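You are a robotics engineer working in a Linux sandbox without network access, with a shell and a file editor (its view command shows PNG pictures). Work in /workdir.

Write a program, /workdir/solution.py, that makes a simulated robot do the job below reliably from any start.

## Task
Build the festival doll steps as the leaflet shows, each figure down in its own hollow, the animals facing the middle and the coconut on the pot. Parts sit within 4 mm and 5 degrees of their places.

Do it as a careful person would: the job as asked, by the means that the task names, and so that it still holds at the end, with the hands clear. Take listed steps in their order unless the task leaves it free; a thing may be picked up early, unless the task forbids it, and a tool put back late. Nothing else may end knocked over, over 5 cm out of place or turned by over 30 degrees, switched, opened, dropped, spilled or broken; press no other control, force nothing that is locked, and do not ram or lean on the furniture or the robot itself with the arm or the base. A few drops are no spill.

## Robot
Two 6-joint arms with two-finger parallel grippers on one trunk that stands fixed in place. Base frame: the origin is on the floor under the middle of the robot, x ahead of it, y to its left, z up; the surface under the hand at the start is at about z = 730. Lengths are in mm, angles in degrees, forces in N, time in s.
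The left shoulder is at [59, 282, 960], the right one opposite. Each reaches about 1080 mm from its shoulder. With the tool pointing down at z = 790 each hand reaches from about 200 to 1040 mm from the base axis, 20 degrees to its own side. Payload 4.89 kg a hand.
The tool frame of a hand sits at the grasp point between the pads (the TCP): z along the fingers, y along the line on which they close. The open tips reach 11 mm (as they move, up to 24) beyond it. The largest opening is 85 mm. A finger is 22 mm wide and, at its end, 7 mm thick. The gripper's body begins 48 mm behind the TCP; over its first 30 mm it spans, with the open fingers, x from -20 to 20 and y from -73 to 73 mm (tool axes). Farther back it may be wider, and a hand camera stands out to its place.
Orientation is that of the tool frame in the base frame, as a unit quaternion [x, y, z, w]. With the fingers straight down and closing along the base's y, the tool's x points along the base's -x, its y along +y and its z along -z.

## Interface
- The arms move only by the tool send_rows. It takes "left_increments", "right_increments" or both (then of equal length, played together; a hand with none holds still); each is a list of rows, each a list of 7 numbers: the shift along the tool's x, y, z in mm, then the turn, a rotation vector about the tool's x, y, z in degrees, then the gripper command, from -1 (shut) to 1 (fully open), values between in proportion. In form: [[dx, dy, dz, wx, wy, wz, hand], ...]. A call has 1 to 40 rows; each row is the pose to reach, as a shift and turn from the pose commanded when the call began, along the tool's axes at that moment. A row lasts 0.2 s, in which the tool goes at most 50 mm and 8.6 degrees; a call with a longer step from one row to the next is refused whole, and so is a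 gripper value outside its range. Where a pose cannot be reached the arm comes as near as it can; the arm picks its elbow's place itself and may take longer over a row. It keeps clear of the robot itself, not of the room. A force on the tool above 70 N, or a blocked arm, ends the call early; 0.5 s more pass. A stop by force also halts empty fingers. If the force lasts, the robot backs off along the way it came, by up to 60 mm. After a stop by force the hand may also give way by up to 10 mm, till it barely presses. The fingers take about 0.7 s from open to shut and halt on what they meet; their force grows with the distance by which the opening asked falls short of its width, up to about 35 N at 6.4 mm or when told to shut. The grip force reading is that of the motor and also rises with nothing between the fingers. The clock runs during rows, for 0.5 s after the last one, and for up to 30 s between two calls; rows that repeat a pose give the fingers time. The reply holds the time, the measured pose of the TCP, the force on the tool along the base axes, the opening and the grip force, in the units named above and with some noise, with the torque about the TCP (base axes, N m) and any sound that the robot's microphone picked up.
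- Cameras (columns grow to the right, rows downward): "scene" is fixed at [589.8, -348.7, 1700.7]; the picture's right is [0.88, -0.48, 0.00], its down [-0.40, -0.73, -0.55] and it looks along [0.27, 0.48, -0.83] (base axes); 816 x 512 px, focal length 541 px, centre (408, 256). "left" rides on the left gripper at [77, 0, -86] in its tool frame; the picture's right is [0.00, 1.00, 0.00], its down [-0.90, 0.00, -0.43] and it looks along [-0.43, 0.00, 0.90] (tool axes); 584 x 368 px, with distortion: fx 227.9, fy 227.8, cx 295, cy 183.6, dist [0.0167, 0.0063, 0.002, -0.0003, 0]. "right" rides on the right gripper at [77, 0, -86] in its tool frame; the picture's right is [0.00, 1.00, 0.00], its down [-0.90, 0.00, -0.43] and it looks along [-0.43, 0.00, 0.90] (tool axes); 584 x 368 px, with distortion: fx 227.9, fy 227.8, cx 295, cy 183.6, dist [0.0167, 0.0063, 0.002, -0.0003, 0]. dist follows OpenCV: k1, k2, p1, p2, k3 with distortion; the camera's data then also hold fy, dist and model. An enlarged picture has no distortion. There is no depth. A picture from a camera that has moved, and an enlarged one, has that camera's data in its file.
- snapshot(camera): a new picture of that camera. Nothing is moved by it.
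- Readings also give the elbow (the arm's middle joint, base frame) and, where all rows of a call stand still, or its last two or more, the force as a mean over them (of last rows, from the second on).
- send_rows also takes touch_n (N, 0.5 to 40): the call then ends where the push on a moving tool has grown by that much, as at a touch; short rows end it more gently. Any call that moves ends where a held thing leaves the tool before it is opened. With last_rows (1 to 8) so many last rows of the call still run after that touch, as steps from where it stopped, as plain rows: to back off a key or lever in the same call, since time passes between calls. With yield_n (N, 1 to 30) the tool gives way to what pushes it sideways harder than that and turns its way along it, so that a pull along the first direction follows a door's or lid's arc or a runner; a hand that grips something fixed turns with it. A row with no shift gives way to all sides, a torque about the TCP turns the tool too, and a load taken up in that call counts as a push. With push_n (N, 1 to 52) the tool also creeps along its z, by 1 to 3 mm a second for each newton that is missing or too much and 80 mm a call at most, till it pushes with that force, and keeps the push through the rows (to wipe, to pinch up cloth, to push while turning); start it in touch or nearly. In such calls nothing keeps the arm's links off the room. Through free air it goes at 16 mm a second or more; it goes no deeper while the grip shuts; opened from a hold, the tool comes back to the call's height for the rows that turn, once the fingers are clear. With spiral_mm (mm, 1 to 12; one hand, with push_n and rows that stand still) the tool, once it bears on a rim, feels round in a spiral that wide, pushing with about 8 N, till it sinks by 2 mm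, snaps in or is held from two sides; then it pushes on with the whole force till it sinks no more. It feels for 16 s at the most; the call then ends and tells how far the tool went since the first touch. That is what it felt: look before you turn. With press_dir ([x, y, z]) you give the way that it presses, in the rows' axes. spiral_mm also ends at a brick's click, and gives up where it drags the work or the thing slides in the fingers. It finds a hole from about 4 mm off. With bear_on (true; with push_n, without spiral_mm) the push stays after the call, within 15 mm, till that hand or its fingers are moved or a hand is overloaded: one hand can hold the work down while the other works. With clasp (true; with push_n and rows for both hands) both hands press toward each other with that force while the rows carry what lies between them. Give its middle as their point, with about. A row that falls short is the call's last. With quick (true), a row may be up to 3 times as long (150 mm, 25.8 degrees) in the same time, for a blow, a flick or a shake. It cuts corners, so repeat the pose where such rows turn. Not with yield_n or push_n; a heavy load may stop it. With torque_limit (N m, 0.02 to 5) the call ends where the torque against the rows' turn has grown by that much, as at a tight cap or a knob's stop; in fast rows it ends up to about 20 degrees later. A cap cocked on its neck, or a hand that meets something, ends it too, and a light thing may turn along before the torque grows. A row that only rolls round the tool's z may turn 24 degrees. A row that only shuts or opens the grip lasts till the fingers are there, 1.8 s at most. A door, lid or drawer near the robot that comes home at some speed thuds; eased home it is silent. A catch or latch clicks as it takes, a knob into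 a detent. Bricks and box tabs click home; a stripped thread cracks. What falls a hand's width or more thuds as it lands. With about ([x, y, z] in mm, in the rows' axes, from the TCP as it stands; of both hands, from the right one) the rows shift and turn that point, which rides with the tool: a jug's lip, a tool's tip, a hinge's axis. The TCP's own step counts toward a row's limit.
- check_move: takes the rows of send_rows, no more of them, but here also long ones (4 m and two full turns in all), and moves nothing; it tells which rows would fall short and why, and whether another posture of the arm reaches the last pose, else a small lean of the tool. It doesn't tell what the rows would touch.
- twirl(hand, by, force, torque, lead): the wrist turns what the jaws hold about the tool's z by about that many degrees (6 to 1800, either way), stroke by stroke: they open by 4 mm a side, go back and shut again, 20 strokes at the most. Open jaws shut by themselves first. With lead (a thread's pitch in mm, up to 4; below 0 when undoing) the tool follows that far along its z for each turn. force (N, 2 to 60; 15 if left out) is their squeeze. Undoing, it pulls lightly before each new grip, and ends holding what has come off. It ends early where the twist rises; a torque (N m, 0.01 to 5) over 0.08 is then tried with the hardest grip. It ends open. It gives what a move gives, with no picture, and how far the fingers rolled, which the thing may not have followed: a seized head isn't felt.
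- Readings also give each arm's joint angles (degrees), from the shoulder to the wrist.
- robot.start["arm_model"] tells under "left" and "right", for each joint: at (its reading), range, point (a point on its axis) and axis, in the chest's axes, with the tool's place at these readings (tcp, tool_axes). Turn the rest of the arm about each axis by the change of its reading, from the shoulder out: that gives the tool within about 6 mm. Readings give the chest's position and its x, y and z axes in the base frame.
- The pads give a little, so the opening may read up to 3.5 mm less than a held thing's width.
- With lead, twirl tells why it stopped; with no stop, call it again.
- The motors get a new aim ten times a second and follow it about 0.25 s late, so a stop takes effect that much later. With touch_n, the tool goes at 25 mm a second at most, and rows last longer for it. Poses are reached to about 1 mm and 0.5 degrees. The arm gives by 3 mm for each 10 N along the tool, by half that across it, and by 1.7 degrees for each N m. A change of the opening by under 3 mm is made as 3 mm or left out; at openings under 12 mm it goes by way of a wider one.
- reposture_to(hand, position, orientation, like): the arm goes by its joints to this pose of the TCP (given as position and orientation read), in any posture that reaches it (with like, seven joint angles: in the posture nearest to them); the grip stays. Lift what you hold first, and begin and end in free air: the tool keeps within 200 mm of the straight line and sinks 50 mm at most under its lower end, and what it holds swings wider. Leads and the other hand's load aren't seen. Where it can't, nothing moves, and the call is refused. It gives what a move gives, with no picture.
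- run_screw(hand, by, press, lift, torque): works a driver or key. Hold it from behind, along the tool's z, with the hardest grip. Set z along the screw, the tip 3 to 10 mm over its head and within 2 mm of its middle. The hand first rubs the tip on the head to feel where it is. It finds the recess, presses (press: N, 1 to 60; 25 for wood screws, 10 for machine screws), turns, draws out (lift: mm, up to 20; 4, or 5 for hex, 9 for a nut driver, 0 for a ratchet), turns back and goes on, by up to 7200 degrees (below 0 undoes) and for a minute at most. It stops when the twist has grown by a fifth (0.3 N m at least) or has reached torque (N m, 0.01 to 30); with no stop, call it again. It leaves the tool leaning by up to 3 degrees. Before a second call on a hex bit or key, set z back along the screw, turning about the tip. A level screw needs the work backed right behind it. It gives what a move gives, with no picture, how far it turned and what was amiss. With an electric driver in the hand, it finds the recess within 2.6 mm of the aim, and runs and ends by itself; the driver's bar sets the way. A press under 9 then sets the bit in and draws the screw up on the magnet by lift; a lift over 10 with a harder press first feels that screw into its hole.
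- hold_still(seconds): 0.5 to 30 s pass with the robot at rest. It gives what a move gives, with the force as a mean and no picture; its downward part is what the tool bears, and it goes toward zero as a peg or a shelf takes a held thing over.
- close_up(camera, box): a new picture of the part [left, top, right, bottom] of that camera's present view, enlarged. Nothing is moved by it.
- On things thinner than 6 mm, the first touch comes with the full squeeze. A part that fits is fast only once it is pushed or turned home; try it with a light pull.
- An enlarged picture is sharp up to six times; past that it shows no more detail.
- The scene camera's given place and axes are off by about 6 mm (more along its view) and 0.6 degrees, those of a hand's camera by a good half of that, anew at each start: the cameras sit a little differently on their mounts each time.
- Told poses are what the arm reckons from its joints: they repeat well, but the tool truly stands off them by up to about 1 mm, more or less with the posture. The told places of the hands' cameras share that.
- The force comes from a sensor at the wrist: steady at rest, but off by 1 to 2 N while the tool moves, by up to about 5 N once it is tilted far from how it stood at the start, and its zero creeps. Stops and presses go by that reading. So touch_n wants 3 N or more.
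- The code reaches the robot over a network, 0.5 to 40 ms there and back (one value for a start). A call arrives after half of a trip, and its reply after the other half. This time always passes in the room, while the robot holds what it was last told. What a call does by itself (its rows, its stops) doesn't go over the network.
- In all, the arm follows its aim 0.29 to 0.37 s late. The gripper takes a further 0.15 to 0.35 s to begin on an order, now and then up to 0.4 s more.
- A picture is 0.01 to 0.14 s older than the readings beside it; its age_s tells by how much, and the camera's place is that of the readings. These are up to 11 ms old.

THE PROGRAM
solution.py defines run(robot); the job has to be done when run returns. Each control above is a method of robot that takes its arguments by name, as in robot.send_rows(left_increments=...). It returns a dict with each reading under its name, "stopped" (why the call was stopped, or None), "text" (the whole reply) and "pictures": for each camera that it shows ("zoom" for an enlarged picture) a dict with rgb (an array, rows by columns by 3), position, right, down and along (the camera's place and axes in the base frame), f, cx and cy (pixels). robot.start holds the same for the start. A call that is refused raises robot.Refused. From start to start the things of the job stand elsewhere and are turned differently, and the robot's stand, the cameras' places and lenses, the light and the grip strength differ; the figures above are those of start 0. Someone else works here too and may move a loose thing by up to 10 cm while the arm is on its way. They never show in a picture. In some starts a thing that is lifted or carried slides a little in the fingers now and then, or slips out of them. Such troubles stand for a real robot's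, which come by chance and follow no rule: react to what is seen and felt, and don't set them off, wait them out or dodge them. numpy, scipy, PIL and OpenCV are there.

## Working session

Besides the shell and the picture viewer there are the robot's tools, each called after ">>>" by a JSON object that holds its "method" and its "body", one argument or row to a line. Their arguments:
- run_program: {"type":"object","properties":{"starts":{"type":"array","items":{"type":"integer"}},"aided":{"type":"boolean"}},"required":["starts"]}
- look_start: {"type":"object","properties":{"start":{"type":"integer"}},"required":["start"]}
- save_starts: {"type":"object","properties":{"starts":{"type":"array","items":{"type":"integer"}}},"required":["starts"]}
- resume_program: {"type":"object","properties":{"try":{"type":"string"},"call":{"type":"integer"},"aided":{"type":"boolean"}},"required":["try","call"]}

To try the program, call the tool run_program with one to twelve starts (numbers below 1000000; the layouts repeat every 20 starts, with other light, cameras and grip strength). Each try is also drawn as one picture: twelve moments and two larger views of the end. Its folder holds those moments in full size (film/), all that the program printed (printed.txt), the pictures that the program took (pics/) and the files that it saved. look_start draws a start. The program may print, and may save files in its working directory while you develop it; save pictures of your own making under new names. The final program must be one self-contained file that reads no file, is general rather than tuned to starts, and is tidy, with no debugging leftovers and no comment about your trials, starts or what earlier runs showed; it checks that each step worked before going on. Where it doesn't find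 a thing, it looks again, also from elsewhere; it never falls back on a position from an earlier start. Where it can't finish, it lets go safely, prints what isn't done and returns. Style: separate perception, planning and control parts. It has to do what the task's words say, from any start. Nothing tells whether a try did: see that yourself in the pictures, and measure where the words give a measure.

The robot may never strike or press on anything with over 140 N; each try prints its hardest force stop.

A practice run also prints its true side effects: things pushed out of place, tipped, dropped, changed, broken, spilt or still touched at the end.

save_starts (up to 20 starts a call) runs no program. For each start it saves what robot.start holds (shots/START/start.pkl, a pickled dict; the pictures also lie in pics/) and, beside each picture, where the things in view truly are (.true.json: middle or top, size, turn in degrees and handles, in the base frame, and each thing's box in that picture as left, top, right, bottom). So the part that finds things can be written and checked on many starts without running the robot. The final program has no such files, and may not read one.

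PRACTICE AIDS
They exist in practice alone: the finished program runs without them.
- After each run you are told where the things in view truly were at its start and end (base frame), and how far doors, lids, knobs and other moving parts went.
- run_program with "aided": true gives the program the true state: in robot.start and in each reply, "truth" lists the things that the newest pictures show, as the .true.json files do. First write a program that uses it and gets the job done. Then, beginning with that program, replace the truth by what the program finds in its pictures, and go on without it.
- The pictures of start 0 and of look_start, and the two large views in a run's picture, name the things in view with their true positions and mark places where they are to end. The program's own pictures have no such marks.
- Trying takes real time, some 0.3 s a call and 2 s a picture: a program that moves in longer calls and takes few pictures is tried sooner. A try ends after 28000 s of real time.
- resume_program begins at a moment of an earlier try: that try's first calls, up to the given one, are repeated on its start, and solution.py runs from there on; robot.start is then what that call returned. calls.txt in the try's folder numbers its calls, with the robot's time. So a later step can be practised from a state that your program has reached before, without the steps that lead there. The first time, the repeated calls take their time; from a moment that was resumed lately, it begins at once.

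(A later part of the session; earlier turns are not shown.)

View /workdir/view/a.png

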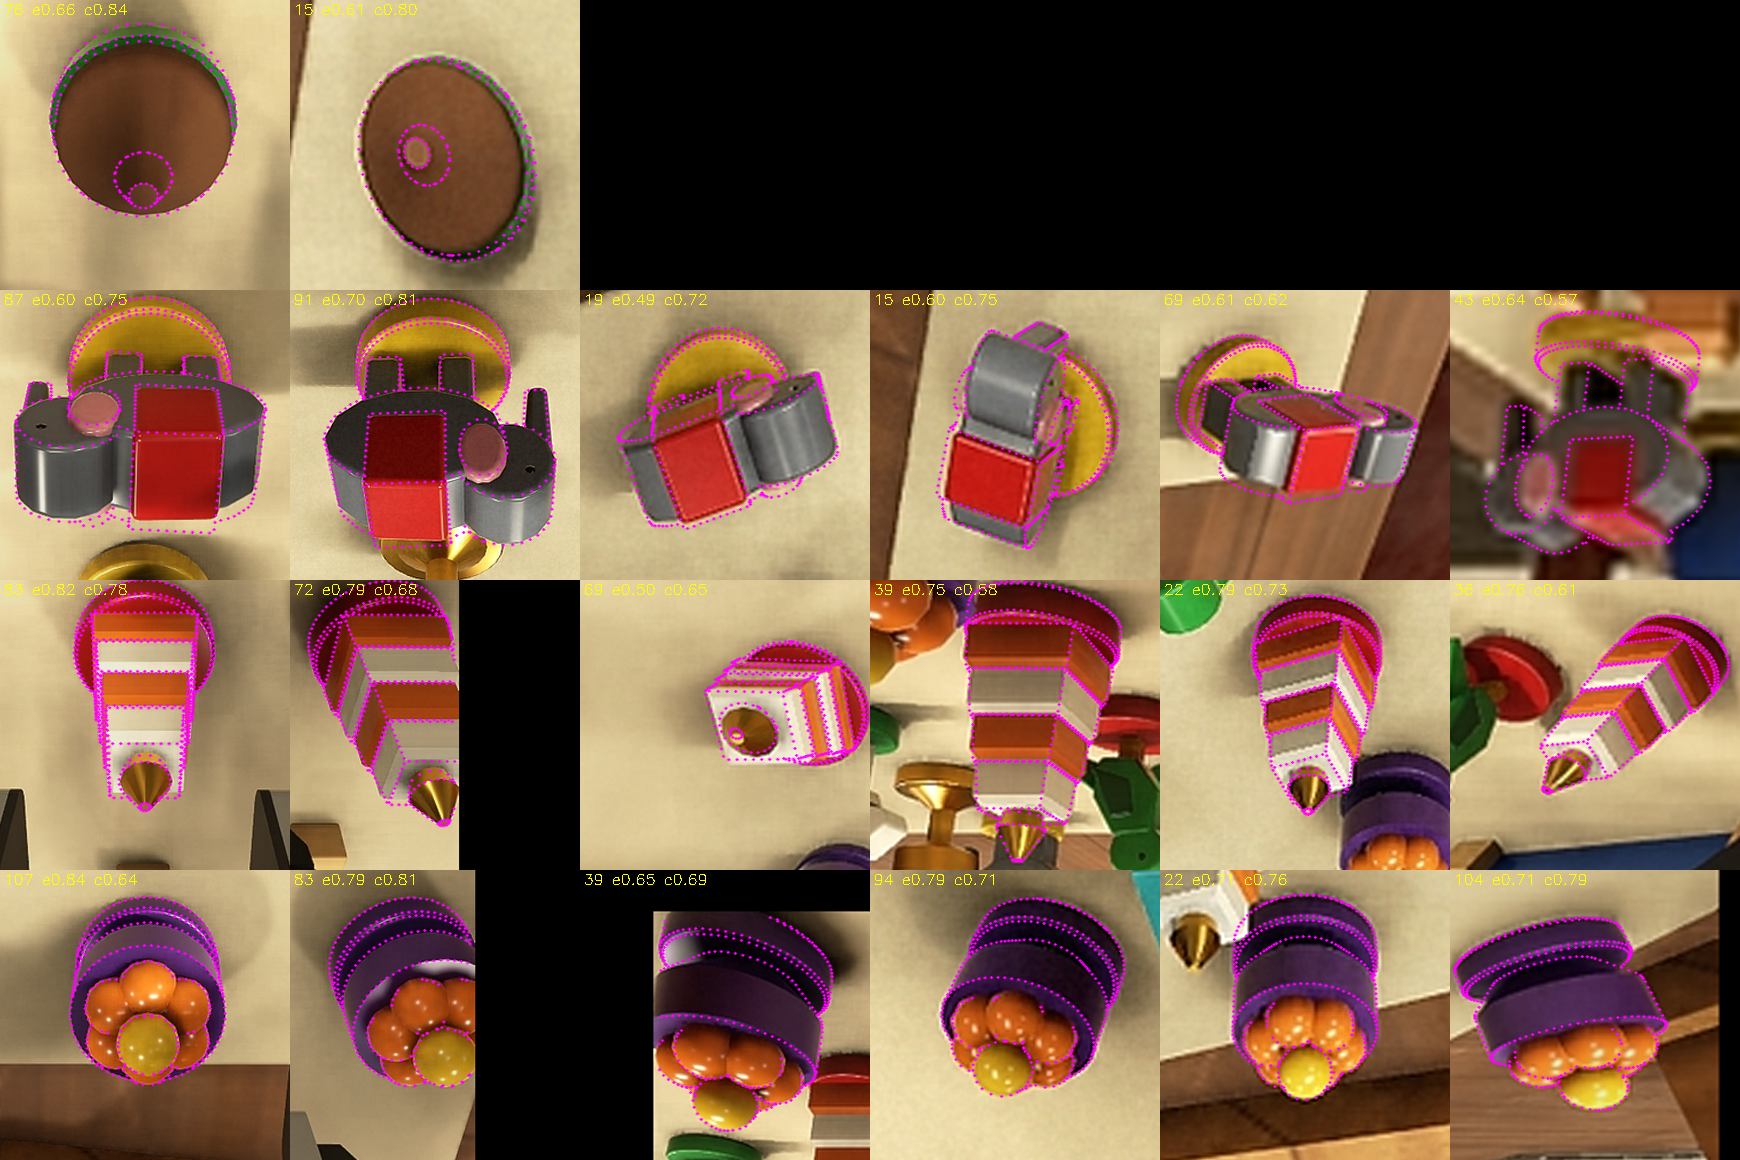

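```bash
cd /workdir && ls && wc -l src/*.py && cat dev/mk.sh && cat src/a_geometry.py src/b_models.py
```

```text
dev
log.txt
ov
pics
runs
shots
solution.py
src
start0
view
  246 src/a_geometry.py
  298 src/b_models.py
  113 src/c_body.py
  341 src/d_vision.py
  289 src/e_world.py
  302 src/f_planning.py
  101 src/g_control.py
  240 src/h_job.py
 1930 total
#!/bin/sh
cd /workdir; cat src/*.py > solution.py; [ "$1" = final ] || cat dev/hook.py >> solution.py; python3 -c "exec(open('solution.py').read())"
"""Builds the festival doll steps with a two-armed robot.

The file has five parts: geometry, the models of the things, perception,
planning and control, followed by the job itself. Lengths are in mm, angles in
degrees, poses are 4 x 4 matrices in the robot's base frame.
"""
import functools
import itertools
from dataclasses import dataclass, field, replace

import cv2
import numpy as np
from scipy.spatial import ConvexHull
from scipy.spatial.transform import Rotation

# =============================================================================
# Geometry
# =============================================================================

X, Y, Z = np.eye(3)


def unit(v):
    v = np.asarray(v, float)
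    return v / np.maximum(np.linalg.norm(v, axis=-1, keepdims=True), 1e-12)


def dot(a, b):
    return np.einsum("...k,...k->...", a, b)


def off_line(point, a, b):
    """The distance of a point from the stretch between a and b."""
    share = np.clip(dot(point - a, b - a) / (dot(b - a, b - a) + 1e-9), 0, 1)
    off = a + share[..., None] * (b - a) - point
    return np.sqrt(dot(off, off))


def frame(rotation=None, origin=(0, 0, 0)):
    pose = np.eye(4)
    if rotation is not None:
        pose[:3, :3] = rotation
    pose[:3, 3] = origin
    return pose


def shift(x=0.0, y=0.0, z=0.0):
    return frame(None, (x, y, z))


def turn(axis, degrees):
    return frame(cv2.Rodrigues(np.radians(degrees) * np.asarray(axis, float))[0])


def twist(step):
    """The pose for a shift and a rotation vector, given as six numbers."""
    return frame(cv2.Rodrigues(np.radians(np.asarray(step[3:6], float)))[0], step[:3])


def untwist(pose):
    return np.r_[pose[:3, 3], Rotation.from_matrix(pose[:3, :3]).as_rotvec(degrees=True)]


def inverse(pose):
    return frame(pose[:3, :3].T, -pose[:3, :3].T @ pose[:3, 3])


def carry(pose, points):
    return np.asarray(points, float) @ pose[:3, :3].T + pose[:3, 3]


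def apart(a, b):
    """The distance and the angle between two poses."""
    cosine = (np.sum(a[:3, :3] * b[:3, :3]) - 1) / 2
    return np.linalg.norm(a[:3, 3] - b[:3, 3]), np.degrees(np.arccos(np.clip(cosine, -1, 1)))


def between(a, b, share):
    return a @ twist(share * untwist(inverse(a) @ b))


def heading(pose):
    return np.degrees(np.arctan2(pose[1, 0], pose[0, 0]))


def lean(pose):
    return np.degrees(np.arccos(np.clip(pose[2, 2], -1, 1)))


def wrap(degrees):
    return (degrees + 180.0) % 360.0 - 180.0


def box(x0, x1, y0, y1, z0, z1):
    return np.array(list(itertools.product((x0, x1), (y0, y1), (z0, z1))), float)


def prism(outline, width, middle=0.0):
    """An outline in x and z, drawn out along y."""
    return np.array([(x, middle + s * width / 2, z) for x, z in outline for s in (-1, 1)], float)


def circle(x, y, radius, corners=24):
    a = np.arange(corners) * 2 * np.pi / corners
    return np.c_[x + radius * np.cos(a), y + radius * np.sin(a)]


def lathe(profile, corners=24):
    """A profile of (radius, height) turned about z."""
    return np.vstack([np.c_[circle(0, 0, r, corners), np.full(corners, z)] for r, z in profile])


def level(outline, z):
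    return np.c_[np.asarray(outline, float), np.full(len(outline), z)]


def rectangle(x, y, dx, dy):
    return [(x - dx / 2, y - dy / 2), (x + dx / 2, y - dy / 2), (x + dx / 2, y + dy / 2), (x - dx / 2, y + dy / 2)]


def along(a, b, spacing):
    count = max(1, int(round(np.linalg.norm(b - a) / spacing)))
    return a + (b - a) * ((np.arange(count) + 0.5) / count)[:, None]


def grid(middle, first, second, step):
    """Points about the middle, out to the two given vectors either way."""
    a, b = (np.linspace(-1, 1, 2 * int(round(np.linalg.norm(v) / step)) + 1) for v in (first, second))
    return (middle + a[:, None, None] * first + b[:, None] * second).reshape(-1, 3)


def spiral(count):
    """Directions spread evenly over the sphere."""
    z, angle = (2 * np.arange(count) + 1) / count - 1, np.arange(count) * np.pi * (3 - np.sqrt(5))
    return np.c_[np.sqrt(1 - z * z) * np.cos(angle), np.sqrt(1 - z * z) * np.sin(angle), z]


class Solids:
    """A union of convex solids, each given by its corner points."""

    def __init__(self, pieces):
        self.hulls = [ConvexHull(points) for points in pieces]
        planes = [h.equations[np.unique(h.equations.round(3) + 0.0, axis=0, return_index=True)[1]] for h in self.hulls]
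        self.first = np.cumsum([0] + [len(p) for p in planes[:-1]])
        self.planes = np.vstack(planes).astype(np.float32)
        self.corners = np.vstack([h.points[h.vertices] for h in self.hulls])
        self.low, self.high = self.corners.min(0), self.corners.max(0)
        self.middle = (self.low + self.high) / 2
        self.extent = (self.high - self.low) / 2
        self.radius = np.linalg.norm(self.corners - self.middle, axis=1).max()

    def heights(self, points):
        return np.asarray(points, np.float32) @ self.planes[:, :3].T + self.planes[:, 3]

    def gaps(self, points):
        """How far each point lies outside each solid (never overstated; below 0 inside)."""
        return np.maximum.reduceat(self.heights(points), self.first, axis=1)

    def gap(self, points):
        return self.gaps(points).min(1)

    def hides(self, points, eye, skin=0.2):
        """Whether the line from each point to the eye passes through a solid."""
        hidden = np.zeros(len(points), bool)
        near = off_line(self.middle, eye, points) < self.radius - min(skin, 0)
        if near.any():
            start = self.heights(points[near]) + np.float32(skin)
            slope = self.heights(eye[None]) + np.float32(skin) - start
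            cut = -start / np.where(np.abs(slope) < 1e-6, np.float32(1e-6), slope)
            enter = np.maximum.reduceat(np.where(slope <= -1e-6, cut, 0), self.first, axis=1)
            leave = np.minimum.reduceat(np.where(slope > -1e-6, cut, 1), self.first, axis=1)
            hidden[near] = (np.maximum(enter, 0) < np.minimum(leave, 1)).any(1)
        return hidden

    def edges(self):
        """Each edge as (index of its solid, one end, other end, normals of its two faces)."""
        for index, hull in enumerate(self.hulls):
            normals = hull.equations[:, :3]
            for face, others in enumerate(hull.neighbors):
                for k, other in enumerate(others):
                    if other > face and normals[face] @ normals[other] < 0.9999:
                        a, b = hull.points[np.delete(hull.simplices[face], k)]
                        yield index, a, b, normals[face], normals[other]

    def surface(self, spacing):
        """Evenly spread points on the outside, with their normals and the index of their solid."""
        rng = np.random.default_rng(0)
        found = []
        for index, hull in enumerate(self.hulls):
            triangles = hull.points[hull.simplices]
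            area = np.linalg.norm(np.cross(triangles[:, 1] - triangles[:, 0], triangles[:, 2] - triangles[:, 0]), axis=1) / 2
            count = int(np.ceil(area.sum() / spacing ** 2))
            pick = np.searchsorted(np.cumsum(area), (np.arange(count) + 0.5) * area.sum() / count)
            points = np.einsum("nk,nkd->nd", rng.dirichlet((1, 1, 1), count), triangles[pick])
            found.append(np.c_[points, hull.equations[pick, :3], np.full(count, index)])
        found = np.vstack(found)
        found = found[self.gap(found[:, :3] + 0.1 * found[:, 3:6]) > 0]
        return found[:, :3], found[:, 3:6], found[:, 6].astype(int)


class Shape(Solids):
    """Coloured solids, with points on the edges and faces by which a camera knows them."""

    def __init__(self, pieces, lines=(), paint=None, spacing=1.5, tolerance=0.25):
        super().__init__([points for _, points in pieces])
        self.spacing, self.tolerance = spacing, tolerance
        colours = np.array([colour for colour, _ in pieces])
        self._sample_edges(colours, lines, spacing)
        self.face_points, self.face_normals, owner = self.surface(1.5 * spacing)
        self.face_colours = colours[owner].astype("U12")
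        if paint:
            self.face_colours = paint(self.face_points, self.face_normals, self.face_colours)

    def _sample_edges(self, colours, lines, spacing):
        rows = [np.c_[p, np.tile(np.r_[unit(b - a), n1, n2, index], (len(p), 1))]
                for index, a, b, n1, n2 in self.edges() for p in [along(a, b, spacing)]]
        rows = np.vstack(rows)
        points, n1, n2, owner = rows[:, :3], rows[:, 6:9], rows[:, 9:12], rows[:, 12].astype(int)
        alike = colours[owner][:, None] == colours[None, :]
        alike[np.arange(len(rows)), owner] = False
        sharp = dot(n1, n2) < np.cos(np.radians(38))
        keep = self.gap(points) > -0.05
        for a, b in ((n1, n2), (n2, n1)):
            onward = unit(b - a * dot(a, b)[:, None])
            below, above = (((self.gaps(points + 0.3 * onward + s * a) < 0) & alike).any(1) for s in (-0.03, 0.03))
            keep &= ~(below & ~above)
        rows = np.c_[rows[:, :12], sharp][keep]
        for line in lines:
            for a, b in zip(line[:-1], line[1:]):
                p = along(a, b, spacing)
                rows = np.vstack([rows, np.c_[p, np.tile(np.r_[unit(b - a), np.zeros(6), 1], (len(p), 1))]])
        self.edge_points, self.edge_tangents = rows[:, :3], rows[:, 3:6]
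        self.edge_normals, self.edge_sharp = rows[:, 6:12].reshape(-1, 2, 3), rows[:, 12] > 0

    def seen_edges(self, eye):
        """Indices of the edge points that show from the eye (in the shape's frame), and which are outline."""
        facing = np.einsum("nkd,nd->nk", self.edge_normals, eye - self.edge_points) > 0
        outline = facing[:, 0] != facing[:, 1]
        index = np.flatnonzero(outline | (self.edge_sharp & (facing.any(1) | ~self.edge_normals.any((1, 2)))))
        index = index[~self.hides(self.edge_points[index], eye)]
        return index, outline[index]


def loop(points):
    return np.vstack([points, points[:1]])

# =============================================================================
# Models of the things, each in a frame of its own with z up from its underside
# =============================================================================

TABLE_Z = 730.0
TRAY_Z = 738.0
BASE_HEIGHT = 18.0
TREAD_HEIGHT = 11.0
GROOVE_X, GROOVE_Y, GROOVE_DEPTH = 24.5, 98.0, 13.0
HOLLOW_RADIUS, HOLLOW_PITCH, HOLLOW_DEPTH = 17.7, 60.0, 6.0
BASE_HOLLOW_X = -92.5
SIDE_STEPS = ((-63.0, 44.0), (-11.0, 84.0), (41.0, 124.0))
APRON_SEAT = (-77.0, 13.5)
ARCH_SEAT = (74.0, 98.0)
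COCONUT_SEAT = 30.0


def hollow_rims(x, z):
    return [loop(level(circle(x, k * HOLLOW_PITCH, HOLLOW_RADIUS, 32), z)) for k in (-1, 0, 1)]


def oval(x, z, rx, rz, corners=16):
    return circle(0, 0, 1, corners) * (rx, rz) + (x, z)


def ball(x, y, z, radius):
    a = np.radians(np.arange(-75, 76, 30))
    return lathe(np.c_[radius * np.cos(a), radius * np.sin(a)], 12) + (x, y, z)


def foot(colour):
    return colour, lathe([(15.8, 0), (16.45, 0.8), (16.45, 7.2), (15.8, 8)])


def crosswise(outline):
    """A 7 mm board that faces along x."""
    return carry(turn(Z, 90), prism(outline, 7))


def notched_foot(depth, height):
    """The lower part of a board with two notches that straddle the sides."""
    end = [(116, 0), (104.2, 0), (102.7, 1.5), (102.7, height), (116, height)]
    bridge = [(102.7, depth), (93.3, depth), (93.3, height), (102.7, height)]
    middle = [(-91.8, 0), (91.8, 0), (93.3, 1.5), (93.3, height), (-93.3, height), (-93.3, 1.5)]
    return [end, bridge, middle] + [[(-y, z) for y, z in part] for part in (end, bridge)]


def base_shape():
    grooves = [loop(level(rectangle(GROOVE_X, s * GROOVE_Y, 175.3, 8.9), BASE_HEIGHT)) for s in (-1, 1)]
    return Shape([("pale", box(-122.5, 122.5, -120, 120, 0, BASE_HEIGHT))],
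                 grooves + hollow_rims(BASE_HOLLOW_X, BASE_HEIGHT), spacing=3, tolerance=0.1)


def tread_shape():
    holes = [loop(level(rectangle(0, s * GROOVE_Y, 15.55, 9.5), TREAD_HEIGHT)) for s in (-1, 1)]
    return Shape([("teal", box(-25, 25, -116, 116, 0, TREAD_HEIGHT))], holes + hollow_rims(0, TREAD_HEIGHT), spacing=2.5, tolerance=0.1)


def side_shape():
    outlines = [[(-87, 0), (-80.85, 0), (-80.85, 42.5), (-82.4, 44), (-87, 44)],
                [(-80.85, 0), (-73.15, 0), (-73.15, 29), (-80.85, 29)],
                [(-73.15, 0), (-36, 0), (-36, 44), (-71.6, 44), (-73.15, 42.5)],
                [(-36, 0), (16, 0), (16, 84), (-36, 84)],
                [(16, 0), (70.15, 0), (70.15, 122.5), (68.6, 124), (16, 124)],
                [(70.15, 0), (77.85, 0), (77.85, 111), (70.15, 111)],
                [(77.85, 0), (87, 0), (87, 124), (79.4, 124), (77.85, 122.5)]]
    tabs = [np.vstack([box(x - 7, x + 7, -4, 4, z, z + 6.5), box(x - 5, x + 5, -2, 2, z + 6.5, z + 9.5)]) for x, z in SIDE_STEPS]
    return Shape([("wood", p) for p in [prism(o, 8) for o in outlines] + tabs], spacing=2.5, tolerance=0.1)


def apron_shape():
    return Shape([("red", crosswise(o)) for o in notched_foot(15.5, 29)], spacing=2.5, tolerance=0.1)


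ARCH_BANDS = (("blue", 72.0, 59.5), ("yellow", 83.5, 68.0), ("red", 102.3, 81.5))
ARCH_BANDS_Z = 22.0


def arch_shape():
    a = np.radians(np.arange(0, 181, 12))
    bow = np.c_[116 * np.cos(a), 30 + 85.5 * np.sin(a)]
    a = np.radians(np.arange(0, 181, 4))
    lines = [np.c_[np.full(len(a), -3.5), ry * np.cos(a), ARCH_BANDS_Z + rz * np.sin(a)] for _, ry, rz in ARCH_BANDS]

    def paint(points, normals, colours):
        for colour, ry, rz in ARCH_BANDS[::-1]:
            inside = np.hypot(points[:, 1] / ry, (points[:, 2] - ARCH_BANDS_Z) / rz) < 1
            colours[inside & (normals[:, 0] < -0.9)] = colour
        return colours

    return Shape([("yellow", crosswise(o)) for o in notched_foot(13, 30) + [bow]], lines, paint, spacing=3)


def parrot_shape():
    return Shape([
        foot("red"),
        ("gold", box(-3, 3, -3, 3, 8, 16)),
        ("green", prism([(-7, 16.5), (3.3, 16.5), (10.3, 25.5), (9.8, 39.3), (-2.2, 39.3), (-8, 25)], 13.8)),
        ("green", prism([(-8.5, 20), (2.5, 23.3), (4, 33.7), (-2.5, 34.2)], 14.8)),
        ("green", prism([(-23, 12), (-23, 15.5), (-8.3, 25.8), (-6, 19.5)], 7.5)),
        ("green", prism(oval(5.9, 44.1, 8, 8), 11.8)),
        ("red", prism([(12, 47.5), (16.5, 45.5), (18.7, 40), (17, 39.5), (12, 40)], 5.7))])


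def elephant_shape():
    return Shape([
        foot("yellow"),
        ("grey", box(-13, -6.3, -7.3, 7.3, 8, 22)), ("grey", box(2, 8.7, -7.3, 7.3, 8, 22)),
        ("grey", prism(oval(-3, 31.3, 16.8, 12.2), 17.6)),
        ("red", box(-11.5, 3, -9.4, 9.4, 26.5, 44)),
        ("grey", prism(oval(13.7, 37.2, 9.1, 9.1), 14.2)),
        ("pink", prism(oval(9.8, 36.4, 4.3, 7), 19.6)),
        ("grey", prism([(17.5, 30), (22.5, 34), (23, 15.5), (19, 15.5)], 6.5))])


def cow_shape():
    return Shape([
        foot("green"),
        ("white", box(-13.3, -8.3, -6, 6, 8, 22)), ("white", box(4.3, 9.3, -6, 6, 8, 22)),
        ("white", prism(oval(-3, 28, 17, 9), 13.8)),
        ("orange", box(-11.8, -2.3, -7.5, 7.5, 23, 37.3)),
        ("white", prism(oval(3, 36.2, 5.2, 4.9), 11)),
        ("white", prism([(8.5, 35), (10.5, 44), (16, 44), (23.5, 35), (22, 30.7), (14, 30.7)], 11.2)),
        ("red", prism([(10.5, 44), (14, 44), (11.2, 54), (10.8, 54)], 8))])


def tower_shape():
    tiers = [(colour, np.vstack([box(-a, a, -a, a, z, z), box(-b, b, -b, b, z + 10.25, z + 10.25)]))
             for k, colour in enumerate(("orange", "white", "orange", "white"))
             for z, a, b in [(8 + 10.25 * k, 11.9 - 1.4 * k, 11 - 1.4 * k)]]
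    return Shape([foot("red")] + tiers + [("gold", lathe([(4.2, 49), (5, 52), (1, 59)], 12))])


def drum_shape():
    return Shape([
        foot("yellow"),
        ("blue", lathe([(12, 8), (16, 19.7), (16, 32), (12.3, 43.7)])),
        ("white", lathe([(12.6, 43.7), (12.6, 45.7)])),
        ("dark", lathe([(5.2, 45.7), (5.2, 46.1)], 16))])


def lamp_shape():
    return Shape([
        foot("gold"),
        ("gold", lathe([(12, 8), (4, 14)])),
        ("gold", lathe([(4, 14), (4, 26)], 16)),
        ("gold", lathe([(4, 25.5), (13, 29), (13, 39)])),
        ("gold", lathe([(3, 39), (3.5, 45), (1, 51)], 12))])


def pot_shape():
    return Shape([
        foot("gold"),
        ("gold", lathe([(13.5, 8), (20, 14), (20, 24), (18, 27), (13, 31)])),
        ("gold", lathe([(13, 31), (16, 37)]))], [loop(level(circle(0, 0, 11.5), 37))])


def coconut_shape():
    return Shape([
        ("brown", lathe([(9.5, 0), (9.5, 7)])),
        ("green", lathe([(14, 7), (14.5, 13)])),
        ("brown", lathe([(13.6, 13), (13.6, 18.5), (12.4, 21), (4.1, 30.3)])),
        ("brown", lathe([(4.1, 30.3), (2, 35.3)], 16))])


def basket_shape():
    fruit = [("orange", ball(x, y, 30.3, 5.7)) for x, y in circle(0, 0, 8, 6)]
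    return Shape([
        foot("purple"),
        ("purple", lathe([(10.5, 8), (16, 15), (16, 27)])),
        ("yellow", ball(0, 0, 38.3, 6))] + fruit)


def tray_shape(width):
    return Shape([("beige", box(-165, 165, -width / 2, width / 2, 0, TRAY_Z - TABLE_Z))], spacing=5, tolerance=0.6)


def leaflet_shape():
    return Shape([("white", carry(turn(Y, 29), box(0, 2, -213, 213, 0, 306)))], spacing=7, tolerance=2.0)


def blocks_shape(thickness):
    """The small blocks between which a board stands on its tray."""
    return Solids([box(-thickness / 2 - 10, thickness / 2 + 10, y - 9, y + 9, 0, 13) for y in (-62, 62)])


@dataclass
class Pinch:
    """Where the pads may close on a thing: about a point (x, y, z), with the line of closing turned from y
    and pitched about y, and the tips so deep past that point."""
    point: tuple
    width: float
    depths: tuple
    turns: tuple = (0, 180)
    tilts: tuple = tuple(range(0, 81, 10))
    cost: float = 0.0
    pitch: float = 0.0
    in_hollows: bool = False


@dataclass(eq=False)
class Kind:
    """A sort of thing. `fold` counts the turns about z that leave it alike (0: round); `entry` is how
    far it sinks at its place; `blocks` is how its blocks on the tray are turned."""
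    name: str
    shape: Shape
    fold: int
    count: int = 1
    entry: float = HOLLOW_DEPTH
    pinches: tuple = ()
    blocks: float = None

    @property
    def is_figure(self):
        return self.shape.radius < 60

    @property
    def spins(self):
        return [turn(Z, yaw) for yaw in np.arange(0, 360, 360 / (self.fold or len(ALL_ROUND)))]

    def rests(self):
        """The likely poses of such a thing after a fall onto a level top, upright first."""
        hulls, corners = self.shape.hulls, self.shape.corners
        centre = np.average([hull.points[hull.vertices].mean(0) for hull in hulls], axis=0, weights=[hull.volume for hull in hulls])
        faces = ConvexHull(corners).equations
        heights = -faces @ np.r_[centre, 1]
        tipped = unit(level(circle(0, 0, 0.12, 12), 1))
        poses = [np.eye(4)]
        for face, height in sorted(zip(faces, heights), key=lambda entry: entry[1]):
            pose = frame(Rotation.align_vectors([-Z], [face[:3]])[0].as_matrix(), -face[3] * Z)
            steady = ((centre - corners) @ pose[:3, :3].T @ tipped.T).max(0).min() > height + 0.01
            if steady and all((other @ spin)[2, :3] @ pose[2, :3] < 0.95 for other in poses for spin in self.spins):
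                poses.append(pose)
        return poses[:5 if self.is_figure else 3]


ALL_ROUND = tuple(range(0, 360, 20))
IN_HOLLOWS = dict(width=31.6, depths=(4.2,), tilts=(0,), in_hollows=True)

BASE = Kind("base", base_shape(), 1, pinches=[Pinch((BASE_HOLLOW_X, y, BASE_HEIGHT), **IN_HOLLOWS) for y in (30, -30)])
SIDE = Kind("side", side_shape(), 1, 2, GROOVE_DEPTH, blocks=90, pinches=[
    Pinch((x, 0, z), 8, (14, 4), cost=cost) for x, z, cost in ((-8, 70, 0), (35, 108, 0.5), (65, 105, 1), (-55, 30, 2))])
APRON = Kind("apron", apron_shape(), 2, 1, 30.5, blocks=0, pinches=[
    Pinch((0, y, 20), 7, (12, 4), (90, 270), cost=abs(y) / 30) for y in (0, -35, 35)])
ARCH = Kind("arch", arch_shape(), 1, 1, 26, blocks=0, pinches=[
    Pinch((0, 100 * np.cos(a), 30 + 70 * np.sin(a)), 7, (14, 5), (90, 270), tuple(range(0, 91, 10)), abs(np.cos(a)))
    for a in np.radians(np.arange(15, 166, 15))])
TREAD = Kind("tread", tread_shape(), 2, 3, 9.5, [Pinch((0, y, TREAD_HEIGHT), **IN_HOLLOWS) for y in (30, -30)])
PARROT = Kind("parrot", parrot_shape(), 1, 2, pinches=[
    Pinch((0, 0, 30), 14.8, (6,)), Pinch((1, 0, 37), 13.8, (5.5, 3), cost=1),
    Pinch((7.4, 0, 39.3), 21.4, (11,), (90, 270), cost=2, pitch=16)])
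ELEPHANT = Kind("elephant", elephant_shape(), 1, 2, pinches=[
    Pinch((-6, 0, 33), 18.8, (8, 4)), Pinch((1.5, 0, 31), 42.7, (8,), (90, 270), cost=2)])
COW = Kind("cow", cow_shape(), 1, 2, pinches=[
    Pinch((-6, 0, 29), 15, (6,)), Pinch((-8, 0, 33), 15, (5, 3), tilts=(20, 30, 40, 44, 60), cost=1),
    Pinch((1.8, 0, 31.2), 44, (8,), (90, 270), cost=4, pitch=-10)])
TOWER = Kind("tower", tower_shape(), 4, pinches=[Pinch((0, 0, 28), 21, (6,), (0, 90, 180, 270))])
DRUM = Kind("drum", drum_shape(), 0, pinches=[Pinch((0, 0, 26), 32, (9, 4), ALL_ROUND)])
POT = Kind("pot", pot_shape(), 0, pinches=[Pinch((0, 0, 20), 40, (7, 4), ALL_ROUND)])
LAMP = Kind("lamp", lamp_shape(), 0, 2, pinches=[Pinch((0, 0, 34), 26, (11, 5), ALL_ROUND)])
BASKET = Kind("basket", basket_shape(), 6, pinches=[Pinch((0, 0, 21), 32, (8, 4), tuple(range(0, 360, 15)))])
COCONUT = Kind("coconut", coconut_shape(), 0, 1, 7, [Pinch((0, 0, 14), 28.6, (4, 2), ALL_ROUND)])
BOARD_TRAY = Kind("tray of boards", tray_shape(270), 2)
FIGURE_TRAY = Kind("tray of figures", tray_shape(300), 2)
LEAFLET = Kind("leaflet", leaflet_shape(), 1)

KEPT_ON = {BOARD_TRAY: (TREAD, APRON, SIDE),
           FIGURE_TRAY: (ARCH, POT, LAMP, DRUM, BASKET, TOWER, ELEPHANT, PARROT, COW, COCONUT)}
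PARTS = sum(KEPT_ON.values(), ())


@dataclass(eq=False)
class Place:
    """Where a thing belongs: its pose on the place that bears it, or on the base."""
    name: str
    kind: Kind
    offset: np.ndarray
    bearer: "Place" = None
    thing: "Thing" = None


def leaflet_places():
    """The places in the order of the leaflet's steps."""
    floor = BASE_HEIGHT - GROOVE_DEPTH
    places = [Place(f"{name} side", SIDE, shift(GROOVE_X, y, floor)) for name, y in (("left", GROOVE_Y), ("right", -GROOVE_Y))]
    places += [Place(kind.name, kind, shift(GROOVE_X + x, 0, floor + z)) for kind, (x, z) in ((ARCH, ARCH_SEAT), (APRON, APRON_SEAT))]
    low, middle, top = (Place(f"{name} tread", TREAD, shift(GROOVE_X + x, 0, floor + z))
                        for name, (x, z) in zip(("low", "middle", "top"), SIDE_STEPS))
    places += [low, middle, top]
    for tread, centre, flank in ((top, POT, PARROT), (middle, TOWER, ELEPHANT), (low, DRUM, COW), (None, BASKET, LAMP)):
        row = shift(0, 0, TREAD_HEIGHT - HOLLOW_DEPTH) if tread else shift(BASE_HOLLOW_X, 0, BASE_HEIGHT - HOLLOW_DEPTH)
        inner = Place(centre.name, centre, row, tread)
        places += [inner] + [Place(f"{name} {flank.name}", flank, row @ shift(0, s * HOLLOW_PITCH) @ turn(Z, -90 * s), tread)
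                             for name, s in (("left", 1), ("right", -1))]
        if centre is POT:
            places.append(Place("coconut", COCONUT, shift(0, 0, COCONUT_SEAT), inner))
    return places
```

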